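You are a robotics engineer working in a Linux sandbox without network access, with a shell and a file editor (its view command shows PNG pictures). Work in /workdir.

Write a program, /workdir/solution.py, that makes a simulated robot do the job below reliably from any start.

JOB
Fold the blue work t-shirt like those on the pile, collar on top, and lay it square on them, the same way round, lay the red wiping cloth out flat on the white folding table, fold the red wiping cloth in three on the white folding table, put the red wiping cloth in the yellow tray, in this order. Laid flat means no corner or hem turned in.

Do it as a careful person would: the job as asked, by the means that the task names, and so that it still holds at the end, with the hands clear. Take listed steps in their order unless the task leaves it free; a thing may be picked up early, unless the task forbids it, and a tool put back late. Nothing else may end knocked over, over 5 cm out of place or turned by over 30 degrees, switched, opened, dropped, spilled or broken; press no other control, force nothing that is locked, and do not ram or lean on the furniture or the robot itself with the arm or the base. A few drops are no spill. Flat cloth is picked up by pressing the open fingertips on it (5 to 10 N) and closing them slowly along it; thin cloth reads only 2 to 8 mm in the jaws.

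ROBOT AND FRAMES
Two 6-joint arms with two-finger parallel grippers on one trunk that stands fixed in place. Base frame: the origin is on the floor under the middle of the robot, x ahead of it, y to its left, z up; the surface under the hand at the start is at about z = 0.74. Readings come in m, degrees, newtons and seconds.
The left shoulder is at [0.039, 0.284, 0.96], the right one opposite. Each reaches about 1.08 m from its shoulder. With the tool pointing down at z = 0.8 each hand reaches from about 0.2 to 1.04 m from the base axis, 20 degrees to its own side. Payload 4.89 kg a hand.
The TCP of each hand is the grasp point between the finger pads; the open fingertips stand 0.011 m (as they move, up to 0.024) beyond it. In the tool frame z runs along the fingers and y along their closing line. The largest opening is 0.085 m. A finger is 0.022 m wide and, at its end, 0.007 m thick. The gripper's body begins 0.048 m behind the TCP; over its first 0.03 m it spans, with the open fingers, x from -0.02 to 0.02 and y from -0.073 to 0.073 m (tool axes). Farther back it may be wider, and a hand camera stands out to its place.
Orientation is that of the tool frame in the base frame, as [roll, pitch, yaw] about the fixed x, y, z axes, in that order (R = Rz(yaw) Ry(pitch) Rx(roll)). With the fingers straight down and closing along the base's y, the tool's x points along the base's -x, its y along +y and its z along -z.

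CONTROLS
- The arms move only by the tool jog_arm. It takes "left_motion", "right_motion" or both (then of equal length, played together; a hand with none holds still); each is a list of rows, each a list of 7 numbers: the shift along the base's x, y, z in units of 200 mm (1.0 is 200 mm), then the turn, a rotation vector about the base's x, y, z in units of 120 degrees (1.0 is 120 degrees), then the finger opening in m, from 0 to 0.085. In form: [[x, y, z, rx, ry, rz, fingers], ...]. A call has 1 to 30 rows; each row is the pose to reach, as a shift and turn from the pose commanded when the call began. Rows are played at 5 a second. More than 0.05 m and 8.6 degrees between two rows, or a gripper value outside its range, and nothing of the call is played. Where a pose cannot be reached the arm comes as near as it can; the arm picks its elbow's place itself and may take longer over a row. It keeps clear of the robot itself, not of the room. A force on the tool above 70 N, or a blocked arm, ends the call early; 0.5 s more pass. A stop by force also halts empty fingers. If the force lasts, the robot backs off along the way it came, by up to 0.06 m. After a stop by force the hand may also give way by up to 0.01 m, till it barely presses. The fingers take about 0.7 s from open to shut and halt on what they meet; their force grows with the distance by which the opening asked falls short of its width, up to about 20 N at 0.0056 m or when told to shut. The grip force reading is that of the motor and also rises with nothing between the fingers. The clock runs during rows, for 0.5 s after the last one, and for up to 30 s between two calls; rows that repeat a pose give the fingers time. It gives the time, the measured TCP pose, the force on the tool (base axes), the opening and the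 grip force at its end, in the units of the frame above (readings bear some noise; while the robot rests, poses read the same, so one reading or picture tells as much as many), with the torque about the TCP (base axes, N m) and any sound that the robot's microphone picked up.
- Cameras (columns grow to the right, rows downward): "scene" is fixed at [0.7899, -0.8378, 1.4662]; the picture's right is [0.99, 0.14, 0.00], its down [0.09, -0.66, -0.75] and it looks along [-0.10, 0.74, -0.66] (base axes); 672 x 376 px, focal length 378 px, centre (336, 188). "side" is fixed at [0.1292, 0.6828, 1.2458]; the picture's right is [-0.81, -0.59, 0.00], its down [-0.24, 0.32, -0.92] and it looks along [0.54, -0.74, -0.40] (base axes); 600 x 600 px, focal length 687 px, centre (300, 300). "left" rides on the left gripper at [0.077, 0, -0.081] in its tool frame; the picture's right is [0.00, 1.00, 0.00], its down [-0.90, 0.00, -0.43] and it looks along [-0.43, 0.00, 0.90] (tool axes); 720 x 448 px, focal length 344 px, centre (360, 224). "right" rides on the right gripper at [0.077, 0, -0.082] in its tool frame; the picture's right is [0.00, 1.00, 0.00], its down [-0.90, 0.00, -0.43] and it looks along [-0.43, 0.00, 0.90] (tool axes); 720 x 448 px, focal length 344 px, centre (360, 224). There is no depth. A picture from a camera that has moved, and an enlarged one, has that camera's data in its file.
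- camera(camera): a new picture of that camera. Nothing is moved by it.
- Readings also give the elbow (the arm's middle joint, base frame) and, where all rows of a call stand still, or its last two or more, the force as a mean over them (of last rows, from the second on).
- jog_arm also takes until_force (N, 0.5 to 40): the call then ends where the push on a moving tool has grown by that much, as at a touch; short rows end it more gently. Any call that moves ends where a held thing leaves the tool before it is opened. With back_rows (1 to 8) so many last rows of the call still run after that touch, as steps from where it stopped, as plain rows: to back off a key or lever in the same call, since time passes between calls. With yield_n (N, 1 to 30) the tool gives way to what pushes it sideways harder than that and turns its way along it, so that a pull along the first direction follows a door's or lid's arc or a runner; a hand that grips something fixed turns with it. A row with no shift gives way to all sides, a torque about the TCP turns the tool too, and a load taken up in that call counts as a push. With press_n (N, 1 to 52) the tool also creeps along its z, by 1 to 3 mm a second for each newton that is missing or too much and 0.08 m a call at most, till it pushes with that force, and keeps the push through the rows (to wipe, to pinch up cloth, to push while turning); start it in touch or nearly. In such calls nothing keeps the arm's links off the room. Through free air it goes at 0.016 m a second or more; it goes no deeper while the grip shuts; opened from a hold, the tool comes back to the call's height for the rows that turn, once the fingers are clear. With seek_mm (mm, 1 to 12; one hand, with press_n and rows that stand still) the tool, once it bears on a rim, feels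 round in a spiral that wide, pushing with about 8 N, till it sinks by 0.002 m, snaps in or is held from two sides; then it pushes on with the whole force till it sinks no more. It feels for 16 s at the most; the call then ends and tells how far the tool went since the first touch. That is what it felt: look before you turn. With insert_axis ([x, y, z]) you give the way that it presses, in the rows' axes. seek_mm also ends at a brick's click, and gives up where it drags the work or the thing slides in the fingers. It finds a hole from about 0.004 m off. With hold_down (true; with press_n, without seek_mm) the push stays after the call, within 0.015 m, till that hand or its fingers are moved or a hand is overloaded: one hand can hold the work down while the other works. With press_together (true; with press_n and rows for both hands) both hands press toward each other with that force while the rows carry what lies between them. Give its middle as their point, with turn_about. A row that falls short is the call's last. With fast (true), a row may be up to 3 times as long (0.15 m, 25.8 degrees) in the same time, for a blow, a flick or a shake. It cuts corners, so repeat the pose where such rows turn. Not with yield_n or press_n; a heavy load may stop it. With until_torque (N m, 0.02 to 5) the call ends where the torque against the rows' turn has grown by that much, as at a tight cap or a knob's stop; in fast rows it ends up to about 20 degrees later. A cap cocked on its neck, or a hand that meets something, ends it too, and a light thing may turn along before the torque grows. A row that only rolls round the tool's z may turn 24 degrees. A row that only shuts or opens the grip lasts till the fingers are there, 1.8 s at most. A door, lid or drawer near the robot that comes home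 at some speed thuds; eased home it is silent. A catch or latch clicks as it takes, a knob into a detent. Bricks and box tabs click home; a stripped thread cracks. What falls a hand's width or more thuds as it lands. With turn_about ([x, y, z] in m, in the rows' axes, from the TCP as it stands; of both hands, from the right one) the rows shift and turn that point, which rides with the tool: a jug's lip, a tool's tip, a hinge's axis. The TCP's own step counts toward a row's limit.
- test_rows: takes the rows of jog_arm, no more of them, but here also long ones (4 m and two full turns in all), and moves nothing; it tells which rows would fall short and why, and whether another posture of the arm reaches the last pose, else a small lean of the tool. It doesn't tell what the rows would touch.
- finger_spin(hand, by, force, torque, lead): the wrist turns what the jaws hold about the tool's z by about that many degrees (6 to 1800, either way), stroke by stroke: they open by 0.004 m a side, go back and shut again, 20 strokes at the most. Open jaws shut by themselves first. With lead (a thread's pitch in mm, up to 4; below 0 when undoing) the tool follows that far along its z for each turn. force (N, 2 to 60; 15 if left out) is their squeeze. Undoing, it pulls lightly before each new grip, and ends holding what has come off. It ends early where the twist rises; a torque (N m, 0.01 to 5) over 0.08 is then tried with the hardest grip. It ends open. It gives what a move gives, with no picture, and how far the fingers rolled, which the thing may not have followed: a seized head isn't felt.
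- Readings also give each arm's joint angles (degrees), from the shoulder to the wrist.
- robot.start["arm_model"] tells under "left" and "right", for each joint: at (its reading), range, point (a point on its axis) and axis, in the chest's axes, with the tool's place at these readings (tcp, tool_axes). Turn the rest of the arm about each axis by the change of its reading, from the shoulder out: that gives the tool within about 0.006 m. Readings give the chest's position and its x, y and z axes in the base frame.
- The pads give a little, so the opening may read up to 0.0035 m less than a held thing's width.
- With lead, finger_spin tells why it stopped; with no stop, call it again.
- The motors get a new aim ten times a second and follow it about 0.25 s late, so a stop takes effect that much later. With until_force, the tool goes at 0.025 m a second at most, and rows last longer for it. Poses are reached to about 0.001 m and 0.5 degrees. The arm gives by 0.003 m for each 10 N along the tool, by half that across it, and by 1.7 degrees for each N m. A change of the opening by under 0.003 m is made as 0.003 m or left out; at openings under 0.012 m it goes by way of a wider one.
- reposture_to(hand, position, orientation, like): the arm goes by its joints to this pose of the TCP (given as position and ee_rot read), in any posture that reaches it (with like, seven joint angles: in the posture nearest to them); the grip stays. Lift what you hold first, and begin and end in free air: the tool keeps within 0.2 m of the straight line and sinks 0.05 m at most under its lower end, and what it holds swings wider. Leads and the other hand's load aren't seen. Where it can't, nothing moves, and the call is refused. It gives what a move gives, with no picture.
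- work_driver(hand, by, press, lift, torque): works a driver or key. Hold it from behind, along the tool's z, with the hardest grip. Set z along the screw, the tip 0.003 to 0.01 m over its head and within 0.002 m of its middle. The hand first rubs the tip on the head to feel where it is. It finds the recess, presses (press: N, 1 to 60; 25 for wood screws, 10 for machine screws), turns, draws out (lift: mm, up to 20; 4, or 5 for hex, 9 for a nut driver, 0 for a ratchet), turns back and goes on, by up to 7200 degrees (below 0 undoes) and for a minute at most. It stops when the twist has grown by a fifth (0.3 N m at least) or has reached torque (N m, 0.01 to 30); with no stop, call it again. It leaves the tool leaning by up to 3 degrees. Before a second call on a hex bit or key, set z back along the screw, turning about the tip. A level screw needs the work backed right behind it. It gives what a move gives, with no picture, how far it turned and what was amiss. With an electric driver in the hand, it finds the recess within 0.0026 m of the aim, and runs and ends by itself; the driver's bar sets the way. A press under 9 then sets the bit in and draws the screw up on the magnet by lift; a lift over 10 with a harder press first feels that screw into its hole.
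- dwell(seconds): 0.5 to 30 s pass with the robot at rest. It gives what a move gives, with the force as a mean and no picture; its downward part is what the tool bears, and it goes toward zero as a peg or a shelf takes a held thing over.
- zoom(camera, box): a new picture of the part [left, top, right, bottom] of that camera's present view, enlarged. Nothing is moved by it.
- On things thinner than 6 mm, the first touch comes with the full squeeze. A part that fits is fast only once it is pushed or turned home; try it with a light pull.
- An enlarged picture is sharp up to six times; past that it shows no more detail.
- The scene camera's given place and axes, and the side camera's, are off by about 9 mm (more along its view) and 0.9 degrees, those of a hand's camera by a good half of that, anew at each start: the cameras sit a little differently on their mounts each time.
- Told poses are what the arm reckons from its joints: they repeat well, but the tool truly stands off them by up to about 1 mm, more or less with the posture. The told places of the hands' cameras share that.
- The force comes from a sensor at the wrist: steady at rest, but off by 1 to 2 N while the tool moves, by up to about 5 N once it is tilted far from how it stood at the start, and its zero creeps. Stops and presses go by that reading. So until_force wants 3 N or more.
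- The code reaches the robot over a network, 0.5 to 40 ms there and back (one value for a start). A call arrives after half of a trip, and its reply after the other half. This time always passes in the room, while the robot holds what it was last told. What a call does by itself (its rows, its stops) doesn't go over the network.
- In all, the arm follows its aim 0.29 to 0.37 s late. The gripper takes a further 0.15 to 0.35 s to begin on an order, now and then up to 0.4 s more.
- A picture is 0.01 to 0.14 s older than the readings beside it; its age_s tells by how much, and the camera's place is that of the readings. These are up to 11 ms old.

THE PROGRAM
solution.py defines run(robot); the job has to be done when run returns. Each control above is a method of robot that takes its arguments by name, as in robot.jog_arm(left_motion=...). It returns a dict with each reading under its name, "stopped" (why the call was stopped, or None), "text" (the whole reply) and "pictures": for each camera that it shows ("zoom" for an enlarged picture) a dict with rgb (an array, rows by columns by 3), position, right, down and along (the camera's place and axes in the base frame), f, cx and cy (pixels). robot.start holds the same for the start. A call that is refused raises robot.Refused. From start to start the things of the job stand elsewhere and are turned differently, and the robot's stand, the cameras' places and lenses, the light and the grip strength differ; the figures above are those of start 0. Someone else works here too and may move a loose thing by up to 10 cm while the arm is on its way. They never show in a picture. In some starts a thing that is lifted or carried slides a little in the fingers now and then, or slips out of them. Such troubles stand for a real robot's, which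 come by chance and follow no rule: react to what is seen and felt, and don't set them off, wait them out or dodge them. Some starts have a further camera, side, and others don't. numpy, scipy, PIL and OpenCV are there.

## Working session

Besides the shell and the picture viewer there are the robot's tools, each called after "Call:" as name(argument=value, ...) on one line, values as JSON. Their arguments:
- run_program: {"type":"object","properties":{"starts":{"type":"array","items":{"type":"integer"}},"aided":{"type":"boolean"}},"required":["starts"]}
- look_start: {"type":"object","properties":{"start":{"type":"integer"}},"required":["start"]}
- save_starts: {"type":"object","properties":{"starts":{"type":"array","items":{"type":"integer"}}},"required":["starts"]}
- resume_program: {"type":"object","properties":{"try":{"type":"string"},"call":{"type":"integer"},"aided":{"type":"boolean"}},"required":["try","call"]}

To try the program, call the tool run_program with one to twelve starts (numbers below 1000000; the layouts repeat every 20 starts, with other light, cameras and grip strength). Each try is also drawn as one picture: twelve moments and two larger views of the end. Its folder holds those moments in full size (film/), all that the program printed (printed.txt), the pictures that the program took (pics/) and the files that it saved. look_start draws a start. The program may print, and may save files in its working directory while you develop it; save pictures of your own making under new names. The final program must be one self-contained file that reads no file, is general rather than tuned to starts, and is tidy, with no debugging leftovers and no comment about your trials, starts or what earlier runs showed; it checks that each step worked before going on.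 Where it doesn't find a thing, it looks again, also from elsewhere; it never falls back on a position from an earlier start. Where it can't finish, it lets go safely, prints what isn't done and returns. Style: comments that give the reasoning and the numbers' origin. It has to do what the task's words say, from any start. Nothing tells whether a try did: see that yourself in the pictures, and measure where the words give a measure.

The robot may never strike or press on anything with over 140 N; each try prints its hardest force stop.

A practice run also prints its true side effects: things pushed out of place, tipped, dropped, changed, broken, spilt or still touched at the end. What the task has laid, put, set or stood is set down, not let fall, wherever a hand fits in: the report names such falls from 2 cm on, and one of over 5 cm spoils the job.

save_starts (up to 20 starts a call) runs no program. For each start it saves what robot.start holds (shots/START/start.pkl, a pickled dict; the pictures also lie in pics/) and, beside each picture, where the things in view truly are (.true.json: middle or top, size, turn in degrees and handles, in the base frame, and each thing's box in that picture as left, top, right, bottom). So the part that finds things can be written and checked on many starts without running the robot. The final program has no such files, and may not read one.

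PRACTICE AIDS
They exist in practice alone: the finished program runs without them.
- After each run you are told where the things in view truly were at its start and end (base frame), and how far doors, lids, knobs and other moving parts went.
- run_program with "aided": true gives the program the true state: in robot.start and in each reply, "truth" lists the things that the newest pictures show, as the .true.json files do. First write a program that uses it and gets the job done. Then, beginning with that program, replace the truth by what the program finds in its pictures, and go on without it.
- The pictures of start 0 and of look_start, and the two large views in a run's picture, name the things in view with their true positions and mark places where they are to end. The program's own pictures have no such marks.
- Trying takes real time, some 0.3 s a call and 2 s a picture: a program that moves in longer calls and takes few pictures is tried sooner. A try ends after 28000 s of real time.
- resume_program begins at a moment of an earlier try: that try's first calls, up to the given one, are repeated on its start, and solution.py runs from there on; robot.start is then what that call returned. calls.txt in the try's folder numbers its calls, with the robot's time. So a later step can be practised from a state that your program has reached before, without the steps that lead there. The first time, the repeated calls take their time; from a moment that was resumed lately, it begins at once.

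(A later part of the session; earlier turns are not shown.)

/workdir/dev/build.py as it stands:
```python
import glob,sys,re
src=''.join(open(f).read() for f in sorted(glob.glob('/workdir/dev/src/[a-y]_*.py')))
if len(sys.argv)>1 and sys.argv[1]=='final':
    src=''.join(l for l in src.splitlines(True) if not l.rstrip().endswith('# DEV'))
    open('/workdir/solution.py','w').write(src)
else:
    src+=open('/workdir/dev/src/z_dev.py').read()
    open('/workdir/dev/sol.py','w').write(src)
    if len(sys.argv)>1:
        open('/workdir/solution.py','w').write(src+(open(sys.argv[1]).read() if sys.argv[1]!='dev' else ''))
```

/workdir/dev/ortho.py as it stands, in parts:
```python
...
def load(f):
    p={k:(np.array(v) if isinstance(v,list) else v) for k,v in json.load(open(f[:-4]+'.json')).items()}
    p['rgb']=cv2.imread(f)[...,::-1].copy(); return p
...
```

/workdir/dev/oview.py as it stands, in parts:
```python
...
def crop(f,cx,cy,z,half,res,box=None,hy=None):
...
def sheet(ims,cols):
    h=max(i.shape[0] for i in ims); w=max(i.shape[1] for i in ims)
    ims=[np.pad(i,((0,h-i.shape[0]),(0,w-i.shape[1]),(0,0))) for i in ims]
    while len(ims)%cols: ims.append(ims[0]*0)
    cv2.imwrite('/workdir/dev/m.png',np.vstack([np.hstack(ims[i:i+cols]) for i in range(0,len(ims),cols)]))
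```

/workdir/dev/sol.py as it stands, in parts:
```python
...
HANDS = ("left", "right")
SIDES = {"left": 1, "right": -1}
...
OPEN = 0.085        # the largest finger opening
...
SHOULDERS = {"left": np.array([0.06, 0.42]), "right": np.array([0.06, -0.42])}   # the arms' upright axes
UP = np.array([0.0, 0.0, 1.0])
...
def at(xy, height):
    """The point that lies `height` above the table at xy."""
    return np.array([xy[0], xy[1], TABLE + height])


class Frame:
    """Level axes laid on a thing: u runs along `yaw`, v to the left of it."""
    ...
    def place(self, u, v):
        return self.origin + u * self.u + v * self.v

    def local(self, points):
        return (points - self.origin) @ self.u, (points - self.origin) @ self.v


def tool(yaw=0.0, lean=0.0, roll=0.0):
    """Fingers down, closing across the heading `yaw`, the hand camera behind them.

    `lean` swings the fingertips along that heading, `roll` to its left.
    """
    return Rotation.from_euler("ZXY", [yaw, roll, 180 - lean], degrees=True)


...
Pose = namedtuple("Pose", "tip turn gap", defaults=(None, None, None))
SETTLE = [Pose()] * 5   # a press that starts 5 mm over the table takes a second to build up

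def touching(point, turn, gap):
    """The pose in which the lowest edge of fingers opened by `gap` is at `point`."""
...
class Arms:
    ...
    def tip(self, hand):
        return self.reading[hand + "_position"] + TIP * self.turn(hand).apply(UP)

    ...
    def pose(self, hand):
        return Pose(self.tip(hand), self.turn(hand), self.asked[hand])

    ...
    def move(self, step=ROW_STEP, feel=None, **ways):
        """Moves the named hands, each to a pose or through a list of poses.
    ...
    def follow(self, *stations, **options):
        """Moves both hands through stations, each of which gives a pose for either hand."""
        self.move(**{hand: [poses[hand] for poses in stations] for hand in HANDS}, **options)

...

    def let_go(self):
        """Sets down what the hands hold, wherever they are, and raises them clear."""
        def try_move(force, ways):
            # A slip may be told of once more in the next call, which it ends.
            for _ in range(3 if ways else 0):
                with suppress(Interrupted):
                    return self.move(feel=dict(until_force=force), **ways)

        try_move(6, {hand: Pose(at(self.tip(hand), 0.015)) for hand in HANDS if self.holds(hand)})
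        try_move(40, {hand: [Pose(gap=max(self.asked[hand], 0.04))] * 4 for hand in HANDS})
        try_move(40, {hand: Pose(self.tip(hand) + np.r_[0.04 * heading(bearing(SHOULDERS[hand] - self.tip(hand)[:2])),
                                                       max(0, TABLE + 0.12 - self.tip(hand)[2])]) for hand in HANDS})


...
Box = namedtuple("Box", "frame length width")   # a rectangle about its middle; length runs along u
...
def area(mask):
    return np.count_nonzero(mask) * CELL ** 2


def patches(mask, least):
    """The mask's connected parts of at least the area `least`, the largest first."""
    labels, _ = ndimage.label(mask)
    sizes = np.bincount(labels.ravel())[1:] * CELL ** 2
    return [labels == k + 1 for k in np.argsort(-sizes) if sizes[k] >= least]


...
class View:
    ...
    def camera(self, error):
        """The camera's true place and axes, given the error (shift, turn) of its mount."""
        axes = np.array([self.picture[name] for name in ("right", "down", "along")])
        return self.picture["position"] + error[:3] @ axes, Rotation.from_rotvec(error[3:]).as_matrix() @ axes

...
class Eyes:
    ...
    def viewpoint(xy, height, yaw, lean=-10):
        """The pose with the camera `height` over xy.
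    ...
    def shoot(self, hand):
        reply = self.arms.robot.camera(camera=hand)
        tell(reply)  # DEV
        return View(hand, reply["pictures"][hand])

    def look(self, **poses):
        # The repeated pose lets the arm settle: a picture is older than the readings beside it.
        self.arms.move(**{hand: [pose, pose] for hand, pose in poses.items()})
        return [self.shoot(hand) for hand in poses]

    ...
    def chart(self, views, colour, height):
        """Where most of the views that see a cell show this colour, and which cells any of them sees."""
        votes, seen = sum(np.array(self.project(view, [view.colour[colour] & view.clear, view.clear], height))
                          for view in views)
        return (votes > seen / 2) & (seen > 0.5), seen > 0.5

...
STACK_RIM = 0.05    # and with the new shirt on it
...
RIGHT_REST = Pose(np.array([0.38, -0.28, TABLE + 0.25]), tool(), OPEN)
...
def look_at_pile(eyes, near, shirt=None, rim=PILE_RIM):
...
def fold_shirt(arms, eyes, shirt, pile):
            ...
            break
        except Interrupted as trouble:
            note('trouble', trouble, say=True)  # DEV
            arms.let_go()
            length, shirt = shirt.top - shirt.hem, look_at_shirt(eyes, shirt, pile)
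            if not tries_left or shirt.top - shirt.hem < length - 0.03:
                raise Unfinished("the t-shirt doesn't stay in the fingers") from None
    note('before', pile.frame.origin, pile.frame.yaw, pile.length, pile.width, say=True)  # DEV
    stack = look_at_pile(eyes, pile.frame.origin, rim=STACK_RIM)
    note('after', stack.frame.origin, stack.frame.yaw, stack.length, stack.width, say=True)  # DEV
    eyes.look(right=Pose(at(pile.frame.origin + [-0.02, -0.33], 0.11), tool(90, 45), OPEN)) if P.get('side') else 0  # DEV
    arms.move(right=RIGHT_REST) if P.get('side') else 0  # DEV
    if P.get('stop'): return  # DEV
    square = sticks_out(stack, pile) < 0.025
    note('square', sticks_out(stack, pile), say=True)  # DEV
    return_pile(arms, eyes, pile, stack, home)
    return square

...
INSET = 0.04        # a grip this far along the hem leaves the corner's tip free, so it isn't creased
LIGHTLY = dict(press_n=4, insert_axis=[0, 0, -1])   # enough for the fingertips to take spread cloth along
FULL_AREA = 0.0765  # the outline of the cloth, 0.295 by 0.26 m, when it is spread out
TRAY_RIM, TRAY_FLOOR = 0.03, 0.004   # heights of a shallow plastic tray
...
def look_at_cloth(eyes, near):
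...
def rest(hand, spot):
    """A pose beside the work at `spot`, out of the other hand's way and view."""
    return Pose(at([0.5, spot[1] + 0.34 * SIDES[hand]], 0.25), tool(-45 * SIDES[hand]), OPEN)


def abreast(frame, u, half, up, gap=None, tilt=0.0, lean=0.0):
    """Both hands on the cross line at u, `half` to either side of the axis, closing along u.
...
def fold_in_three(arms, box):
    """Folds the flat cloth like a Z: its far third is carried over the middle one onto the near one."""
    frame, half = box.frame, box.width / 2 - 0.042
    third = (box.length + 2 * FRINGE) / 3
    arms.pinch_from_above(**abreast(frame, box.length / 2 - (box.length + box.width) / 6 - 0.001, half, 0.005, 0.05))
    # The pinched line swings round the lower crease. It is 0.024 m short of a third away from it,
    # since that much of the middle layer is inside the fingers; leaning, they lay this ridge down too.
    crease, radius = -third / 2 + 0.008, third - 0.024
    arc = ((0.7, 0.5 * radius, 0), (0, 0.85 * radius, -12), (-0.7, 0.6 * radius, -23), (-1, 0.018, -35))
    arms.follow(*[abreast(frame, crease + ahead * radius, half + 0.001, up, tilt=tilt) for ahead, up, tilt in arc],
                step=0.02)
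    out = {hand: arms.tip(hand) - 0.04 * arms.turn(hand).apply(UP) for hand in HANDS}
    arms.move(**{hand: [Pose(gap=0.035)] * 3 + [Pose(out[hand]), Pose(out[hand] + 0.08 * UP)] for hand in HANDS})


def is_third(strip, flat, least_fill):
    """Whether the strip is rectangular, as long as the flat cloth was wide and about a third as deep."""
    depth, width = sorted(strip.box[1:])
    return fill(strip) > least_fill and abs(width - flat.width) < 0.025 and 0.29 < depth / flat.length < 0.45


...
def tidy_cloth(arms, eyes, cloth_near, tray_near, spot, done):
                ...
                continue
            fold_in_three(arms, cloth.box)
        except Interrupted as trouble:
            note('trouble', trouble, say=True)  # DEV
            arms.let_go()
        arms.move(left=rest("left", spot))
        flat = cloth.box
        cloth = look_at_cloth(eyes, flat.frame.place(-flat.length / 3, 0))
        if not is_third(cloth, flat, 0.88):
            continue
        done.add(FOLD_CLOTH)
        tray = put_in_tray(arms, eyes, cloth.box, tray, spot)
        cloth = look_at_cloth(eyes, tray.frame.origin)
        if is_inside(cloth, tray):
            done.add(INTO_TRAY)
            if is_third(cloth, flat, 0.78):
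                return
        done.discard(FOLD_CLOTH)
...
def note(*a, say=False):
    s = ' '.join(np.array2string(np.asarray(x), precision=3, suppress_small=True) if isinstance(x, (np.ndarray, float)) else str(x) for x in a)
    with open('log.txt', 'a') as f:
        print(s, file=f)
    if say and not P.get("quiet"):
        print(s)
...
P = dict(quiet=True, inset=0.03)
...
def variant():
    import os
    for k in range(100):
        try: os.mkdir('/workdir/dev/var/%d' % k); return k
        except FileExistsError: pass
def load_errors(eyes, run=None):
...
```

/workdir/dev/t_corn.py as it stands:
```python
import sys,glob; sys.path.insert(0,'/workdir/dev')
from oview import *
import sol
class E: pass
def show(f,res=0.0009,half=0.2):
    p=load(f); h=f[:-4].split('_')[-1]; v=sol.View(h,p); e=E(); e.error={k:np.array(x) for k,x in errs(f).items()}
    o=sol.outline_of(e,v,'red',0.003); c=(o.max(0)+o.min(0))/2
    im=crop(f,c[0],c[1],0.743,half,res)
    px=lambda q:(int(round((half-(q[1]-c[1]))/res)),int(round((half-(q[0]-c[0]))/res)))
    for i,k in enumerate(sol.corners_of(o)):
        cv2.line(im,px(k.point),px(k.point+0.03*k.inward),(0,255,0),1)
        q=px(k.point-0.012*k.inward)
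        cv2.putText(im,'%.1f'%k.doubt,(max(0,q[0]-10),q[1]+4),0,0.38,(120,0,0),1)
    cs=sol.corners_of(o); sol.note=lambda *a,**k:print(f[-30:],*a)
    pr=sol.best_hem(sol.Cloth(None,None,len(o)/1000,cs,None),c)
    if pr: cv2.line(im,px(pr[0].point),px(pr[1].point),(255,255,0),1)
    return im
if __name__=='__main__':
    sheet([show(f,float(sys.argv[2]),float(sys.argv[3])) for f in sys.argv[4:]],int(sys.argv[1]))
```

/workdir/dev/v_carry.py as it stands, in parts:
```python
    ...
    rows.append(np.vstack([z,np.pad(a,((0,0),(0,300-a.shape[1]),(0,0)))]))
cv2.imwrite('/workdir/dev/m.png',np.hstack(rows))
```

```bash
cd /workdir; nproc; head -48 runs/084_start212/calls.txt | cut -c1-150; cat dev/e16.py; cat dev/e14.py | head -30
```

```text
2
1 1.9 s jog_arm
2 1.9 s camera
3 1.9 s camera
4 4.8 s jog_arm
5 4.8 s camera
6 4.9 s camera
7 7.7 s jog_arm
8 7.7 s camera
9 7.8 s camera
10 10.9 s jog_arm
11 15.7 s jog_arm
12 15.7 s camera
13 21.1 s jog_arm
14 22.1 s jog_arm
15 30.3 s jog_arm
16 36.2 s jog_arm
17 39.3 s jog_arm
18 42.8 s jog_arm
19 42.8 s camera
20 42.8 s camera
21 47.8 s jog_arm
22 48.8 s jog_arm
23 56.9 s jog_arm
24 61.9 s jog_arm
25 64.9 s jog_arm
26 68.7 s jog_arm
27 68.7 s camera
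28 68.7 s camera
29 72.3 s jog_arm
30 72.3 s camera
31 75.3 s jog_arm
32 77.1 s jog_arm
33 78.3 s jog_arm
34 81.6 s jog_arm
35 82.4 s jog_arm
36 85.2 s jog_arm
37 85.2 s camera
38 88.2 s jog_arm
39 89.6 s jog_arm
40 90.8 s jog_arm
41 91.8 s jog_arm
42 92.7 s jog_arm
43 95.5 s jog_arm
44 95.5 s camera
45 99.7 s jog_arm
46 100.7 s jog_arm
47 104.3 s jog_arm
48 109.1 s jog_arm

@guarded
def run(arms, eyes):
    arms.move(right=RIGHT_REST)
    for force, gap, up in ((4, OPEN, 0.006), (7, 0.05, 0.005)):
        for rows in (1, 2, 4, 6, 10):
            g = touching(at((0.55, 0.15), up), tool(), gap)
            arms.move(left=from_above(g)[1]); arms.move(step=0.025, left=g)
            t = arms.reading['clock']; f0 = arms.reading['left_wrist_force'][2]
            arms.move(feel=dict(press_n=force, insert_axis=[0, 0, -1]), left=[Pose()] * rows)
            print(force, rows, 'dt %.1f' % (arms.reading['clock'] - t), 'dz %.4f' % (arms.tip('left')[2] - g.tip[2]), f0, arms.reading['left_wrist_force'][2])

@guarded
def run(arms, eyes):
    load_errors(eyes); k = variant(); P['rounds'] = 6
    tx,ty=shove(arms)
    spot = np.array([max(0.55,tx-0.067), np.clip(0,ty-0.15,ty+0.05)])
    cloth = flatten_cloth(arms, eyes, look_at_cloth(eyes, np.array([tx-0.12, ty-0.37])), spot)
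    if openness(cloth) < 0.95: return
    cloth = square_up(arms, eyes, cloth, np.array([spot[0], max(spot[1], 0.06)]))
    fold_in_three(arms, cloth.box); arms.move(left=rest('left', spot))
    cloth = look_at_cloth(eyes, cloth.box.frame.place(-0.1, 0)); home = cloth.box.frame.origin
    for c in range(6):
        v = (k + c) % 3; note('variant', v)
        P.update([dict(gap=0.065, sched=0), dict(gap=0.065, sched=1), dict(gap=0.078, sched=1)][v])
        lay_in_tray(arms, cloth.box, Box(Frame(home, 90), 0.35, 0.19)); arms.move(left=rest('left', spot))
        cloth = look_at_cloth(eyes, home)
        if fill(cloth) < 0.88: break
```

```bash
cd /workdir/dev; cat > e17.py <<'E'

def state_of(name):
    import re
    L = open('/workdir/runs/%s/log.txt' % name).read().split('\nbefore')[0]
    num = lambda s: [float(x) for x in re.findall(r'-?\d+\.?\d*', s)]
    p = num(re.findall(r'^pile (.*)', L, re.M)[-1]); h = num(re.findall(r'^height (.*)', L, re.M)[-1])[0]
    yaw = num(re.findall(r'^shirt (.*)', L, re.M)[0])[2]
    return Box(Frame(p[:2], p[2]), p[3], p[4]), h, yaw

def print_area(eyes, view, z):
    blue, _ = eyes.chart([view], "blue", z); yellow, _ = eyes.chart([view], "yellow", z)
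    return max(area(p) for p in patches(ndimage.binary_fill_holes(yellow & ndimage.binary_fill_holes(blue)), 0.001))

@guarded
def run(arms, eyes):
    load_errors(eyes)
    pile, height, yaw = state_of('084_start212')
    frame = Frame((arms.tip('left')[:2] + arms.tip('right')[:2]) / 2, yaw); fold = middle = 0
    sides = {hand: frame.local(arms.tip(hand)[:2])[1] - middle for hand in HANDS}
    def station(base, u, v, up, roll):
        return (Pose(at(base.place(u, v + sides["left"] + 0.002), up), tool(base.yaw - 90, 15)),
                Pose(at(base.place(u, v + sides["right"] - 0.002), up), tool(base.yaw + 90, 30 + roll / 6, -roll)))
    far = pile.length / 2 + 0.012
    ahead = min(0.2, 0.76 - frame.place(fold, 0)[0])
    way = [station(frame, fold + 0.01, middle, 0.04, 0),
           station(frame, fold + ahead/2, middle, 0.2, 22),
           station(frame, fold + ahead, middle, 0.37, 45),
           station(frame, fold + ahead, middle, height + pile.length + 0.02, 55),
           station(pile.frame, far, 0, height + pile.length + 0.02, 68),
           station(pile.frame, far, 0, height + pile.length - 0.005, 68),
           station(pile.frame, far - 0.04, 0, height + pile.length - 0.055, 60),
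           station(pile.frame, far - 0.2, 0, height + pile.length - 0.2, 27),
           station(pile.frame, -pile.length / 2 + 0.022, 0, height + 0.022, 0)]
    for k, pair in enumerate(way):
        arms.move(step=0.04, left=pair[0], right=pair[1])
        if k: eyes.shoot('left'); arms.robot.camera(camera='scene')
    back = np.r_[-0.015 * pile.frame.u, 0.08]
    arms.move(**{hand: [Pose(gap=0.035)] * 2 + [Pose(arms.tip(hand) + 0.005 * UP), Pose(arms.tip(hand) + back)] for hand in HANDS})
    arms.move(right=RIGHT_REST, left=Pose(arms.tip("left") + [0.1, 0, 0.1]))
    view, = eyes.look(left=eyes.viewpoint(pile.frame.origin, 0.6, -90, -13))
    print(print_area(eyes, view, 0.055))
E
python3 build.py e17.py
```

```text
(no output)
```

Call:
resume_program(try="084_start212", call=47, aided=true)

```text
start 212: the program ran to its end; ended at 127 s after 29 calls; force stops 0; side effects: tee pile was pushed out of place; picture: runs/085_start212/film.png
truly, at the start (base frame, m): blue work t-shirt middle [0.718, 0.21, 0.742], its own corners (two of the hem, then the upper outer ends) [[0.351, 0.459, 0.742], [0.351, -0.039, 0.742], [0.9, -0.152, 0.741], [0.9, 0.572, 0.741]], the middle of its top edge [1.032, 0.21, 0.742], 100% lying open; red wiping cloth middle [0.582, -0.16, 0.757], its own corners [[0.522, -0.105, 0.741], [0.476, -0.196, 0.741], [0.714, -0.207, 0.773], [0.578, -0.05, 0.741]], 33% lying open; white folding table top [0.705, 0.212, 0.74], turned 90.0 degrees; wiper tray top [0.855, -0.295, 0.744], turned -90.0 degrees; yellow tray middle [0.855, -0.295, 0.755], turned -90.0 degrees; green plug middle [0.461, -0.528, 0.747], turned 90.0 degrees; green lead middle [0.571, -0.56, 0.743]
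truly, at the end (base frame, m): blue work t-shirt middle [0.516, 0.427, 0.791], its own corners (two of the hem, then the upper outer ends) [[0.665, 0.485, 0.786], [0.671, 0.371, 0.786], [0.59, 0.415, 0.784], [0.583, 0.363, 0.797]], the middle of its top edge [0.694, 0.422, 0.781], 27% lying open; red wiping cloth middle [0.582, -0.16, 0.757], its own corners [[0.522, -0.105, 0.741], [0.476, -0.196, 0.741], [0.714, -0.207, 0.773], [0.578, -0.05, 0.741]], 33% lying open; white folding table top [0.705, 0.212, 0.74], turned 90.0 degrees; wiper tray top [0.855, -0.295, 0.744], turned -90.0 degrees; green plug middle [0.461, -0.528, 0.747], turned 90.0 degrees; green plug middle [0.461, -0.592, 0.747], turned 90.0 degrees; green lead middle [0.571, -0.56, 0.743]
0.004184
```

```bash
cd /workdir; cat > dev/raw.py <<'E'
import sys,cv2,numpy as np
cols=int(sys.argv[1]); s=float(sys.argv[2]); ims=[]
for f in sys.argv[3:]:
    im=cv2.resize(cv2.imread(f),None,fx=s,fy=s,interpolation=cv2.INTER_AREA); im=np.clip(im*(235/np.percentile(im,98)),0,255); im=((im/255.)**0.75*255).astype(np.uint8); cv2.putText(im,'/'.join(f.split('/')[-3::2]),(3,14),0,0.45,(0,255,255),1); ims.append(im)
h=max(i.shape[0] for i in ims); w=max(i.shape[1] for i in ims); ims=[np.pad(i,((0,h-i.shape[0]),(0,w-i.shape[1]),(0,0))) for i in ims]
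while len(ims)%cols: ims.append(ims[0]*0)
cv2.imwrite('/workdir/dev/m.png',np.vstack([np.hstack(ims[i:i+cols]) for i in range(0,len(ims),cols)]))
E
ls runs/085_start212/pics/*left.png; python3 dev/raw.py 3 0.72 $(ls runs/085_start212/pics/*left.png | tail -9)
```

```text
runs/085_start212/pics/067_left.png
runs/085_start212/pics/070_left.png
runs/085_start212/pics/073_left.png
runs/085_start212/pics/076_left.png
runs/085_start212/pics/079_left.png
runs/085_start212/pics/082_left.png
runs/085_start212/pics/085_left.png
runs/085_start212/pics/088_left.png
runs/085_start212/pics/094_left.png
```

View /workdir/dev/m.png

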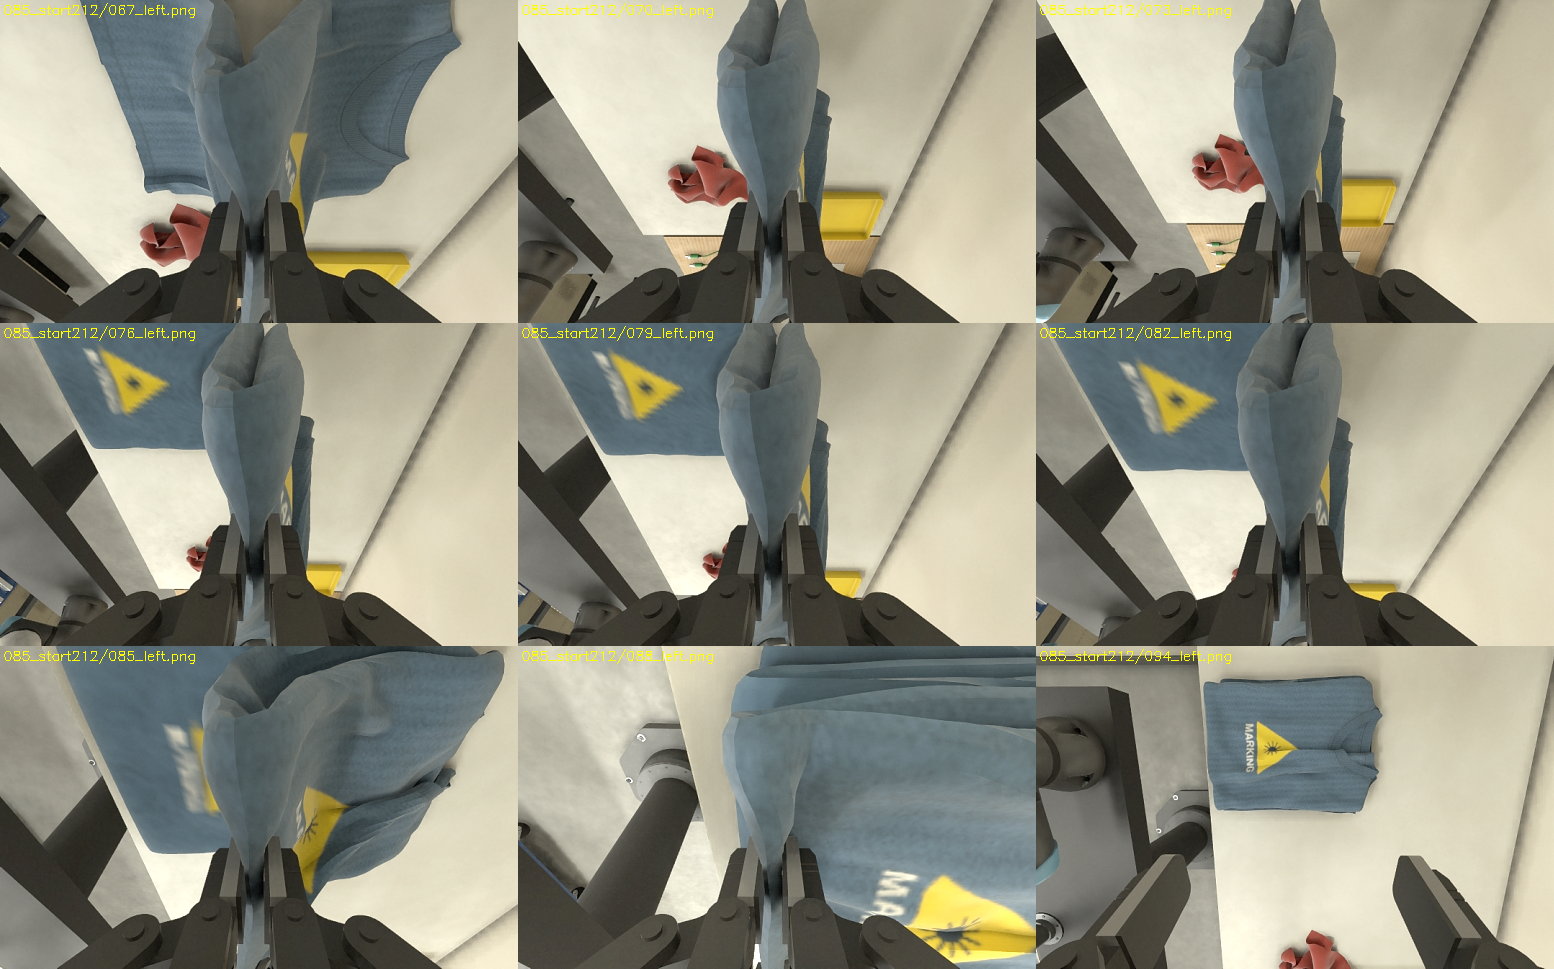

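```bash
cd /workdir/dev; python3 - <<'E'
s=open('e17.py').read()
s=s.replace("        if k: eyes.shoot('left'); arms.robot.camera(camera='scene')\n","")
s+='''    for k in range(3):
        def station(v, up):
            return {"left": touching(at(pile.frame.place(0.09, v), up), tool(pile.frame.yaw - 90, 15), OPEN),
                    "right": touching(at(pile.frame.place(0.09, -v), up), tool(pile.frame.yaw + 90, 45), OPEN)}
        arms.follow(station(0.085, height + 0.12), station(0.085, height + 0.03))
        arms.follow(station(0.085, height + 0.012), step=0.02)
        arms.move(feel=LIGHTLY, left=SETTLE, right=SETTLE)
        arms.move(step=0.005, feel=LIGHTLY, **{hand: Pose(arms.tip(hand) + np.r_[side * 0.012 * pile.frame.v, 0]) for hand, side in SIDES.items()})
        arms.follow(*[{hand: Pose(arms.tip(hand) + up * UP) for hand in HANDS} for up in (0.02, 0.1)])
        arms.move(right=RIGHT_REST)
        view, = eyes.look(left=eyes.viewpoint(pile.frame.origin, 0.6, -90, -13))
        print(print_area(eyes, view, 0.055))
'''
open('e17.py','w').write(s)
E
python3 build.py e17.py
```

```text
(no output)
```

Call:
resume_program(try="084_start212", call=47, aided=true)

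```text
start 212: the program ran to its end; ended at 174 s after 37 calls; force stops 0; side effects: tee pile was pushed out of place; picture: runs/086_start212/film.png
truly, at the start (base frame, m): blue work t-shirt middle [0.718, 0.21, 0.742], its own corners (two of the hem, then the upper outer ends) [[0.351, 0.459, 0.742], [0.351, -0.039, 0.742], [0.9, -0.152, 0.741], [0.9, 0.572, 0.741]], the middle of its top edge [1.032, 0.21, 0.742], 100% lying open; red wiping cloth middle [0.582, -0.16, 0.757], its own corners [[0.522, -0.105, 0.741], [0.476, -0.196, 0.741], [0.714, -0.207, 0.773], [0.578, -0.05, 0.741]], 33% lying open; white folding table top [0.705, 0.212, 0.74], turned 90.0 degrees; wiper tray top [0.855, -0.295, 0.744], turned -90.0 degrees; yellow tray middle [0.855, -0.295, 0.755], turned -90.0 degrees; green plug middle [0.461, -0.528, 0.747], turned 90.0 degrees; green lead middle [0.571, -0.56, 0.743]
truly, at the end (base frame, m): blue work t-shirt middle [0.516, 0.427, 0.791], its own corners (two of the hem, then the upper outer ends) [[0.665, 0.487, 0.789], [0.667, 0.361, 0.785], [0.598, 0.409, 0.784], [0.583, 0.36, 0.796]], the middle of its top edge [0.694, 0.435, 0.781], 27% lying open; red wiping cloth middle [0.582, -0.16, 0.757], its own corners [[0.522, -0.105, 0.741], [0.476, -0.196, 0.741], [0.714, -0.207, 0.773], [0.578, -0.05, 0.741]], 33% lying open; white folding table top [0.705, 0.212, 0.74], turned 90.0 degrees; wiper tray top [0.855, -0.295, 0.744], turned -90.0 degrees; green plug middle [0.461, -0.528, 0.747], turned 90.0 degrees; green plug middle [0.461, -0.592, 0.747], turned 90.0 degrees; green lead middle [0.571, -0.56, 0.743]
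0.005012
0.005104
0.005208
0.00514
```

```bash
cd /workdir; cut -c1-200 runs/086_start212/log.txt | tail -26; cat > dev/stk.py <<'E'
import sys,glob,re; sys.path.insert(0,'/workdir/dev')
from oview import *
ims=[]
for d in sys.argv[2:]:
    for f in sorted(glob.glob(d+'/pics/*left.png')):
        p=load(f)['position']
        if abs(p[2]-1.34)<0.004 and not f.endswith('000_left.png'): ims.append(crop(f,p[0]+0.003,p[1],0.79,0.21,0.001,(0.366,0.286,1),0.19))
sheet(ims,int(sys.argv[1]))
E
python3 dev/stk.py 4 runs/086_start212
```

```text
   TRUTH red wipin centre [0.582, -0.16, 0.757] own_corners [[0.522, -0.105, 0.741], [0.476, -0.196, 0.741], [0.714, -0.207, 0.773], [0.578, -0.05, 0.741]] corners [[0.476, -0.196, 0.741], [0.575, -0.
130.8 real   6 rows 19 l [0.625 0.518 0.795] err 0.001 F [-0.2, -0.8, 1.2] gap 0.0851 r [0.627 0.36  0.804] err 0.001 F [-0.9, 0.9, 1.7] gap 0.0851   
131.6 real   7 rows  1 l [0.624 0.517 0.777] err 0.000 F [0.0, -0.4, 3.0] gap 0.0851 r [0.628 0.36  0.786] err 0.001 F [-0.4, 0.5, 2.8] gap 0.0851   
133.2 real  15 rows  5 l [0.624 0.517 0.777] err 0.000 F [0.5, -0.9, 3.9] gap 0.0851 r [0.627 0.359 0.785] err 0.001 F [-0.5, 0.9, 3.5] gap 0.0851 {'press_n': 4, 'insert_axis': [0, 0, -1]}  
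134.4 real  11 rows  3 l [0.624 0.528 0.776] err 0.001 F [-0.6, -3.4, 3.4] gap 0.0851 r [0.628 0.348 0.785] err 0.001 F [-1.0, 3.2, 3.7] gap 0.0851 {'press_n': 4, 'insert_axis': [0, 0, -1]}  
135.8 real   6 rows  3 l [0.624 0.529 0.876] err 0.001 F [-0.6, -1.1, 0.1] gap 0.0851 r [0.628 0.348 0.884] err 0.001 F [0.0, 0.6, 1.2] gap 0.0851   
139.6 real   2 rows 16 r [ 0.38  -0.279  0.99 ] err 0.001 F [-0.4, 0.8, 0.2] gap 0.0851   
142.2 real   2 rows 10 l [0.536 0.383 1.22 ] err 0.001 F [0.5, 0.7, -0.6] gap 0.0851   
   TRUTH blue work centre [0.516, 0.427, 0.792] own_corners [[0.664, 0.485, 0.788], [0.667, 0.362, 0.787], [0.598, 0.41, 0.784], [0.583, 0.361, 0.798]] corners [[0.362, 0.559, 0.803], [0.368, 0.3, 0.7
146.8 real   4 rows 19 l [0.625 0.517 0.794] err 0.001 F [0.0, -1.2, 1.2] gap 0.0851 r [0.628 0.36  0.804] err 0.001 F [-1.2, 1.6, 2.3] gap 0.0851   
147.6 real   5 rows  1 l [0.625 0.517 0.777] err 0.001 F [-0.3, -1.0, 1.9] gap 0.0851 r [0.627 0.36  0.786] err 0.000 F [-0.8, 1.6, 3.4] gap 0.0851   
149.3 real  13 rows  5 l [0.624 0.517 0.776] err 0.002 F [0.0, -1.3, 4.3] gap 0.0851 r [0.627 0.36  0.785] err 0.001 F [-0.8, 1.4, 3.9] gap 0.0851 {'press_n': 4, 'insert_axis': [0, 0, -1]}  
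150.5 real  12 rows  3 l [0.623 0.528 0.776] err 0.001 F [0.1, -4.0, 3.1] gap 0.0851 r [0.627 0.348 0.785] err 0.000 F [-0.6, 2.3, 4.4] gap 0.0851 {'press_n': 4, 'insert_axis': [0, 0, -1]}  
151.7 real   7 rows  3 l [0.624 0.529 0.874] err 0.002 F [-0.4, -1.1, -0.2] gap 0.0851 r [0.627 0.348 0.883] err 0.002 F [-0.7, 1.0, 1.4] gap 0.0851   
155.5 real   3 rows 16 r [ 0.379 -0.28   0.991] err 0.001 F [0.4, -0.2, 0.2] gap 0.0851   
158.1 real   2 rows 10 l [0.536 0.382 1.22 ] err 0.000 F [0.4, 0.4, -0.7] gap 0.0851   
   TRUTH blue work centre [0.516, 0.427, 0.791] own_corners [[0.665, 0.487, 0.789], [0.667, 0.361, 0.785], [0.598, 0.409, 0.784], [0.583, 0.36, 0.796]] corners [[0.362, 0.559, 0.803], [0.368, 0.3, 0.7
162.7 real   4 rows 19 l [0.625 0.517 0.795] err 0.001 F [-0.4, -0.8, 0.9] gap 0.0851 r [0.628 0.36  0.804] err 0.001 F [-0.5, 1.2, 1.3] gap 0.0851   
163.5 real   4 rows  1 l [0.624 0.517 0.777] err 0.001 F [0.5, -1.4, 2.0] gap 0.0851 r [0.628 0.36  0.785] err 0.000 F [-0.3, -0.1, 2.0] gap 0.0851   
165.1 real  14 rows  5 l [0.624 0.517 0.776] err 0.001 F [0.7, -1.5, 2.9] gap 0.0851 r [0.628 0.36  0.784] err 0.001 F [-0.4, 0.7, 3.8] gap 0.0851 {'press_n': 4, 'insert_axis': [0, 0, -1]}  
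166.6 real  14 rows  3 l [0.624 0.528 0.776] err 0.001 F [0.2, -4.4, 3.8] gap 0.0851 r [0.627 0.349 0.784] err 0.001 F [-0.9, 4.6, 4.2] gap 0.0851 {'press_n': 4, 'insert_axis': [0, 0, -1]}  
167.8 real   7 rows  3 l [0.624 0.529 0.875] err 0.001 F [-0.1, -0.9, 0.0] gap 0.0851 r [0.628 0.348 0.882] err 0.003 F [-1.4, 1.4, 1.2] gap 0.0851   
171.7 real   3 rows 16 r [ 0.38  -0.28   0.991] err 0.001 F [0.2, 0.3, 0.7] gap 0.0851   
174.3 real   1 rows 10 l [0.535 0.383 1.22 ] err 0.001 F [0.5, 0.6, -0.4] gap 0.0851   
   TRUTH blue work centre [0.516, 0.427, 0.791] own_corners [[0.665, 0.487, 0.789], [0.667, 0.361, 0.785], [0.598, 0.409, 0.784], [0.583, 0.36, 0.796]] corners [[0.361, 0.56, 0.802], [0.368, 0.3, 0.79
errors {'left': [0.00432, 0.00061, 0.01511, 0.00993, 0.01129, -0.00039], 'right': [0.00073, -0.00327, -0.00204, 0.00563, -0.00832, -0.01138]}
```

View /workdir/dev/m.png

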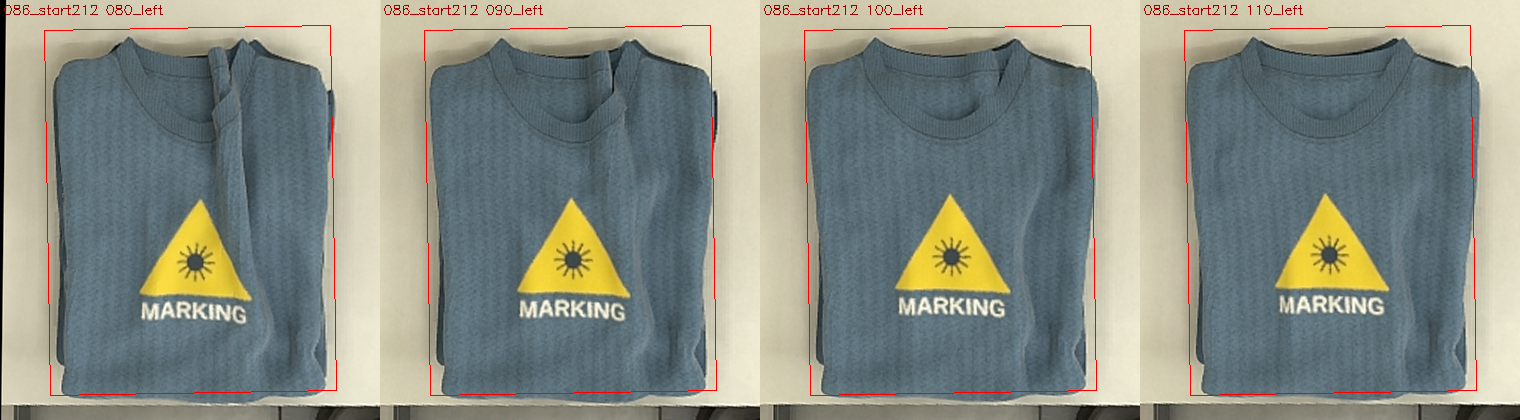

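```bash
cd /workdir; grep -h '^before' runs/08[04]*/log.txt runs/06[01]*/log.txt | sort -k3 | awk '{print $2,$3}' | tr '\n' ' '; grep -n "round 8" -A22 runs/084_start216/log.txt | cut -c1-230 | tail -22; cat dev/seq.py
```

```text
[0.5 0.382] [0.51 0.412] [0.513 0.345] [0.513 0.345] [0.514 0.353] [0.513 0.353] [0.511 0.357] [0.514 0.359] [0.514 0.36 [0.515 0.361] [0.512 0.361] [0.512 0.362] [0.513 0.362] [0.508 0.363] [0.512 0.363] [0.513 0.364] [0.508 0.364] [0.513 0.366] [0.513 0.371] [0.513 0.372] [0.515 0.372] [0.514 0.372] [0.514 0.377] [0.504 0.377] [0.511 0.377] [0.513 0.378] [0.509 0.378] [0.509 0.38 [0.513 0.38 [0.508 0.384] [0.513 0.385] [0.508 0.385] [0.549 0.411] [0.514 0.413] [0.508 0.414] [0.509 0.42 [0.514 0.422] [0.515 0.424] [0.515 0.424] [0.514 0.424] [0.551 0.428] [0.536 0.434] [0.534 0.437] [0.534 0.438] [0.552 0.449] [0.515 0.459] [0.515 0.471] [0.517 0.476] 125-252.7 real   5 rows 20 l [0.617 0.202 0.892] err 0.001 F [0.7, -0.6, -0.1] gap 0.0849 r [0.471 0.02  0.908] err 0.000 F [0.7, 0.5, 0.3] gap 0.0828   
126-254.3 real   2 rows  5 l [0.614 0.173 0.764] err 0.001 F [-0.2, -0.7, 0.4] gap 0.0849 r [0.48  0.029 0.765] err 0.001 F [0.2, 0.1, 0.9] gap 0.0828   
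127-255.4 real   2 rows  2 l [0.614 0.173 0.734] err 0.000 F [0.6, -0.3, 0.3] gap 0.0849 r [0.481 0.03  0.734] err 0.001 F [0.4, 0.6, 1.0] gap 0.0828   
128-257.0 real   4 rows  5 l [0.614 0.173 0.73 ] err 0.004 F [-0.3, -0.8, 3.9] gap 0.0851 r [0.481 0.03  0.73 ] err 0.004 F [0.5, -0.1, 3.7] gap 0.0833 {'press_n': 4, 'insert_axis': [0, 0, -1]}  
129-260.6 real  11 rows 15 l [0.484 0.132 0.729] err 0.001 F [0.0, -0.2, 4.7] gap 0.0856 r [ 0.617 -0.012  0.73 ] err 0.000 F [-1.8, -0.8, 3.2] gap 0.0833 {'press_n': 4, 'insert_axis': [0, 0, -1]}  
130-261.9 real   2 rows  3 l [0.483 0.132 0.827] err 0.002 F [-0.1, -0.1, -1.1] gap 0.0849 r [ 0.616 -0.013  0.827] err 0.002 F [0.1, 0.1, -0.6] gap 0.0828   
131-263.9 real   2 rows  7 l [0.499 0.4   0.99 ] err 0.001 F [0.3, 0.2, -0.2] gap 0.0849   
132-267.1 real   3 rows 13 r [0.538 0.049 1.164] err 0.001 F [-0.3, 0.2, 0.1] gap 0.0828   
133-   TRUTH red wipin centre [0.552, 0.06, 0.741] own_corners [[0.7, -0.067, 0.741], [0.699, 0.188, 0.741], [0.407, 0.19, 0.748], [0.405, -0.071, 0.741]] corners [[0.407, 0.19, 0.748], [0.405, -0.071, 0.741], [0.7, -0.067, 0.741]
134-cloth [0.553 0.06 ] area 0.0751 box -0.75 0.295 0.261 fill 0.973 shade 0 corners 0.6 0.6 0.9 1.2
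135-272.6 real   6 rows 20 l [0.609 0.148 0.771] err 0.000 F [0.4, -0.3, -0.1] gap 0.0492 r [ 0.606 -0.03   0.771] err 0.001 F [0.4, 0.3, 0.3] gap 0.0520   
136-273.6 real   2 rows  2 l [0.608 0.148 0.741] err 0.000 F [0.0, -0.4, -0.3] gap 0.0492 r [ 0.607 -0.029  0.741] err 0.001 F [-0.1, 0.2, 0.6] gap 0.0520   
137-277.1 real  11 rows  7 l [0.609 0.147 0.741] err 0.000 F [0.0, -0.8, 8.6] gap 0.0021 r [ 0.607 -0.029  0.741] err 0.001 F [-1.3, -0.3, 6.8] gap 0.0021 {'press_n': 7, 'insert_axis': [0, 0, -1]}  
138-280.1 real  14 rows 11 l [0.435 0.151 0.754] err 0.004 F [-1.1, -0.3, 0.3] gap 0.0021 r [ 0.432 -0.029  0.755] err 0.004 F [2.1, 1.6, 0.8] gap 0.0021   
139-282.5 real   8 rows  6 l [0.412 0.152 0.867] err 0.000 F [-0.4, 0.1, -1.1] gap 0.0352 r [ 0.41  -0.028  0.868] err 0.000 F [1.7, 1.4, 0.4] gap 0.0352   
140-284.5 real   3 rows  7 l [0.499 0.341 0.99 ] err 0.001 F [-0.2, -0.6, -0.4] gap 0.0849   
141-288.9 real   3 rows 19 r [0.476 0.087 1.157] err 0.000 F [-0.5, -0.4, 0.3] gap 0.0851   
142-   TRUTH red wipin centre [0.444, 0.069, 0.745] own_corners [[0.497, -0.056, 0.761], [0.454, 0.199, 0.753], [0.387, 0.194, 0.748], [0.41, -0.064, 0.741]] corners [[0.387, 0.194, 0.748], [0.412, -0.069, 0.745], [0.502, -0.058, 
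143-cloth [0.444 0.07 ] area 0.0248 box 6.75 0.098 0.268 fill 0.948 shade 0 corners 0.4 0.8 0.8 3.0
144-292.8 real   4 rows 15 r [ 0.732 -0.442  1.165] err 0.000 F [-0.7, -0.1, -0.3] gap 0.0851   
145-tray [ 0.756 -0.443] 0. 0.346 0.188
146-295.7 real   3 rows 10 r [ 0.756 -0.351  0.784] err 0.000 F [-0.1, 0.5, 0.8] gap 0.0255   
"""seq.py COLS RES HALF run [first [last]]: the cloth's looks of a run in order"""
import sys,glob; sys.path.insert(0,'/workdir/dev')
from t_corn import *
import io,contextlib
ims=[]
for a in sys.argv[4:]:
    d,*r=a.split(':'); got=[]
    for f in sorted(glob.glob('/workdir/runs/'+d+'/pics/*right.png')):
        p=load(f)
        if abs(p['position'][2]-1.28)<0.004 and not f.endswith('000_right.png'): got.append(f)
    got=got[int(r[0]):int(r[1])] if r else got
    for f in got:
        try:
            with contextlib.redirect_stdout(io.StringIO()): ims.append(show(f,float(sys.argv[2]),float(sys.argv[3])))
        except Exception as e: pass
sheet(ims,int(sys.argv[1]))
```

```bash
cd /workdir/dev; python3 - <<'E'
p='src/a_motion.py'; s=open(p).read()
s=s.replace('''SETTLE = [Pose()] * 5 ''','''LIGHTLY = dict(press_n=4, insert_axis=[0, 0, -1])   # enough for the fingertips to take spread cloth along
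SETTLE = [Pose()] * 5 ''')
s=s.replace('''    def let_go(self):''','''    def lift_off(self, *hands):
        self.move(**{hand: [Pose(self.tip(hand) + up * UP) for up in (0.02, 0.1)] for hand in hands})

    def stroke_apart(self, poses, stroke):
        """From `poses` just over cloth: lays the fingertips on it and draws them apart, the left ones by `stroke`.

        That takes out what is slack between the hands; on taut cloth the fingers just slide.
        """
        self.move(**{hand: [pose._replace(tip=pose.tip + up * UP) for up in (0.1, 0.02)] for hand, pose in poses.items()})
        self.move(step=0.02, **poses)
        self.move(feel=LIGHTLY, left=SETTLE, right=SETTLE)
        self.move(step=0.006, feel=LIGHTLY,
                  **{hand: Pose(self.tip(hand) + side * np.r_[stroke, 0]) for hand, side in SIDES.items()})
        self.lift_off(*HANDS)

    def let_go(self):''')
open(p,'w').write(s)

p='src/d_cloth.py'; s=open(p).read()
s=s.replace('''LIGHTLY = dict(press_n=4, insert_axis=[0, 0, -1])   # enough for the fingertips to take spread cloth along
''','')
s=s.replace('''    arms.follow(*[{hand: Pose(arms.tip(hand) + up * UP) for hand in HANDS} for up in (0.02, 0.1)])
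''','''    arms.lift_off(*HANDS)
''')
open(p,'w').write(s)

p='src/e_tray.py'; s=open(p).read()
s=s.replace('''    arms.follow(*[{hand: Pose(arms.tip(hand) + up * UP) for hand in HANDS} for up in (0.02, 0.1)])
''','''    arms.lift_off(*HANDS)
''')
s=s.replace("crease, radius = -third / 2 + 0.008, third - 0.024\n","crease, radius = -third / 2 + 0.008, third - 0.024\n    crease -= P.get('zs', 0) / 2; radius += P.get('zs', 0) / 2  # DEV\n")
s=s.replace('''def is_third(''','''def smooth_strip(arms, box):
    """Strokes the folded cloth from its middle to both ends, which lays down what stands up there."""
    arms.stroke_apart(abreast(box.frame, 0, 0.065, 0.01, 0.05, lean=15), (box.width / 2 - 0.06) * box.frame.v)


def is_third(''')
s=s.replace('''        if not is_third(cloth, flat, 0.88):
''','''        if is_third(cloth, flat, 0.8):
            note('smooth', say=True)  # DEV
            smooth_strip(arms, cloth.box)
            arms.move(left=rest("left", spot))
            cloth = look_at_cloth(eyes, cloth.box.frame.origin)
        if not is_third(cloth, flat, 0.88):
''')
open(p,'w').write(s)

p='src/c_shirt.py'; s=open(p).read()
s=s.replace('''    arms.move(right=RIGHT_REST, left=Pose(arms.tip("left") + [0.1, 0, 0.1]))


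def sticks_out''','''

def smooth_stack(arms, pile, height):
    """Strokes the chest of the shirt just laid outward: hanging, its collar half may have fallen in a pleat."""
    # The right hand leans far over, to reach.
    turns = {"left": tool(pile.frame.yaw - 90, 15), "right": tool(pile.frame.yaw + 90, 48)}
    try:
        arms.stroke_apart({hand: touching(at(pile.frame.place(0.08, side * 0.08), height + 0.014), turns[hand], OPEN)
                           for hand, side in SIDES.items()}, 0.032 * pile.frame.v)
    except Interrupted as trouble:
        note('trouble', trouble, say=True)  # DEV
        arms.let_go()
    arms.move(right=RIGHT_REST, left=Pose(arms.tip("left") + 0.1 * UP))


def sticks_out''')
s=s.replace('''    stack = look_at_pile(eyes, pile.frame.origin, rim=STACK_RIM)
    note('after',''','''    if P.get('twice'): arms.move(right=RIGHT_REST, left=Pose(arms.tip("left") + [0.1, 0, 0.1])); look_at_pile(eyes, pile.frame.origin, rim=STACK_RIM)  # DEV
    smooth_stack(arms, pile, height)
    stack = look_at_pile(eyes, pile.frame.origin, rim=STACK_RIM)
    note('after',''')
open(p,'w').write(s)
E
cat > e15.py <<'E'

P.update(rounds=9, redo=0, twice=True, zs=[0.006, 0.012][variant() % 2]); note('variant', int(P['zs'] * 1000))
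E
rm -rf var/*; python3 build.py e15.py; python3 - <<'E'
import sys; sys.path.insert(0,'/workdir/dev')
import sol, numpy as np
# wrist distance of the right hand for the stack stroke
for x,y in ((0.517,0.476),(0.552,0.449),(0.536,0.434)):
    p=np.array([x+0.08,y-0.08,0.79]); t=sol.tool(90,48); w=p-0.29*t.apply(sol.UP)
    print(np.linalg.norm(w[:2]-sol.SHOULDERS['right']), w[2])
p=np.array([0.724,0.375,1.15]); w=p-0.29*sol.tool(91,41,-68).apply(sol.UP); print(np.linalg.norm(w[:2]-sol.SHOULDERS['right']), w[2])
E
```

```text
0.8055773326493636 0.9840478758440689
0.809983016393208 0.9840478758440689
0.7880639865055965 0.9840478758440689
0.7597144991305202 1.2319885636110255
```

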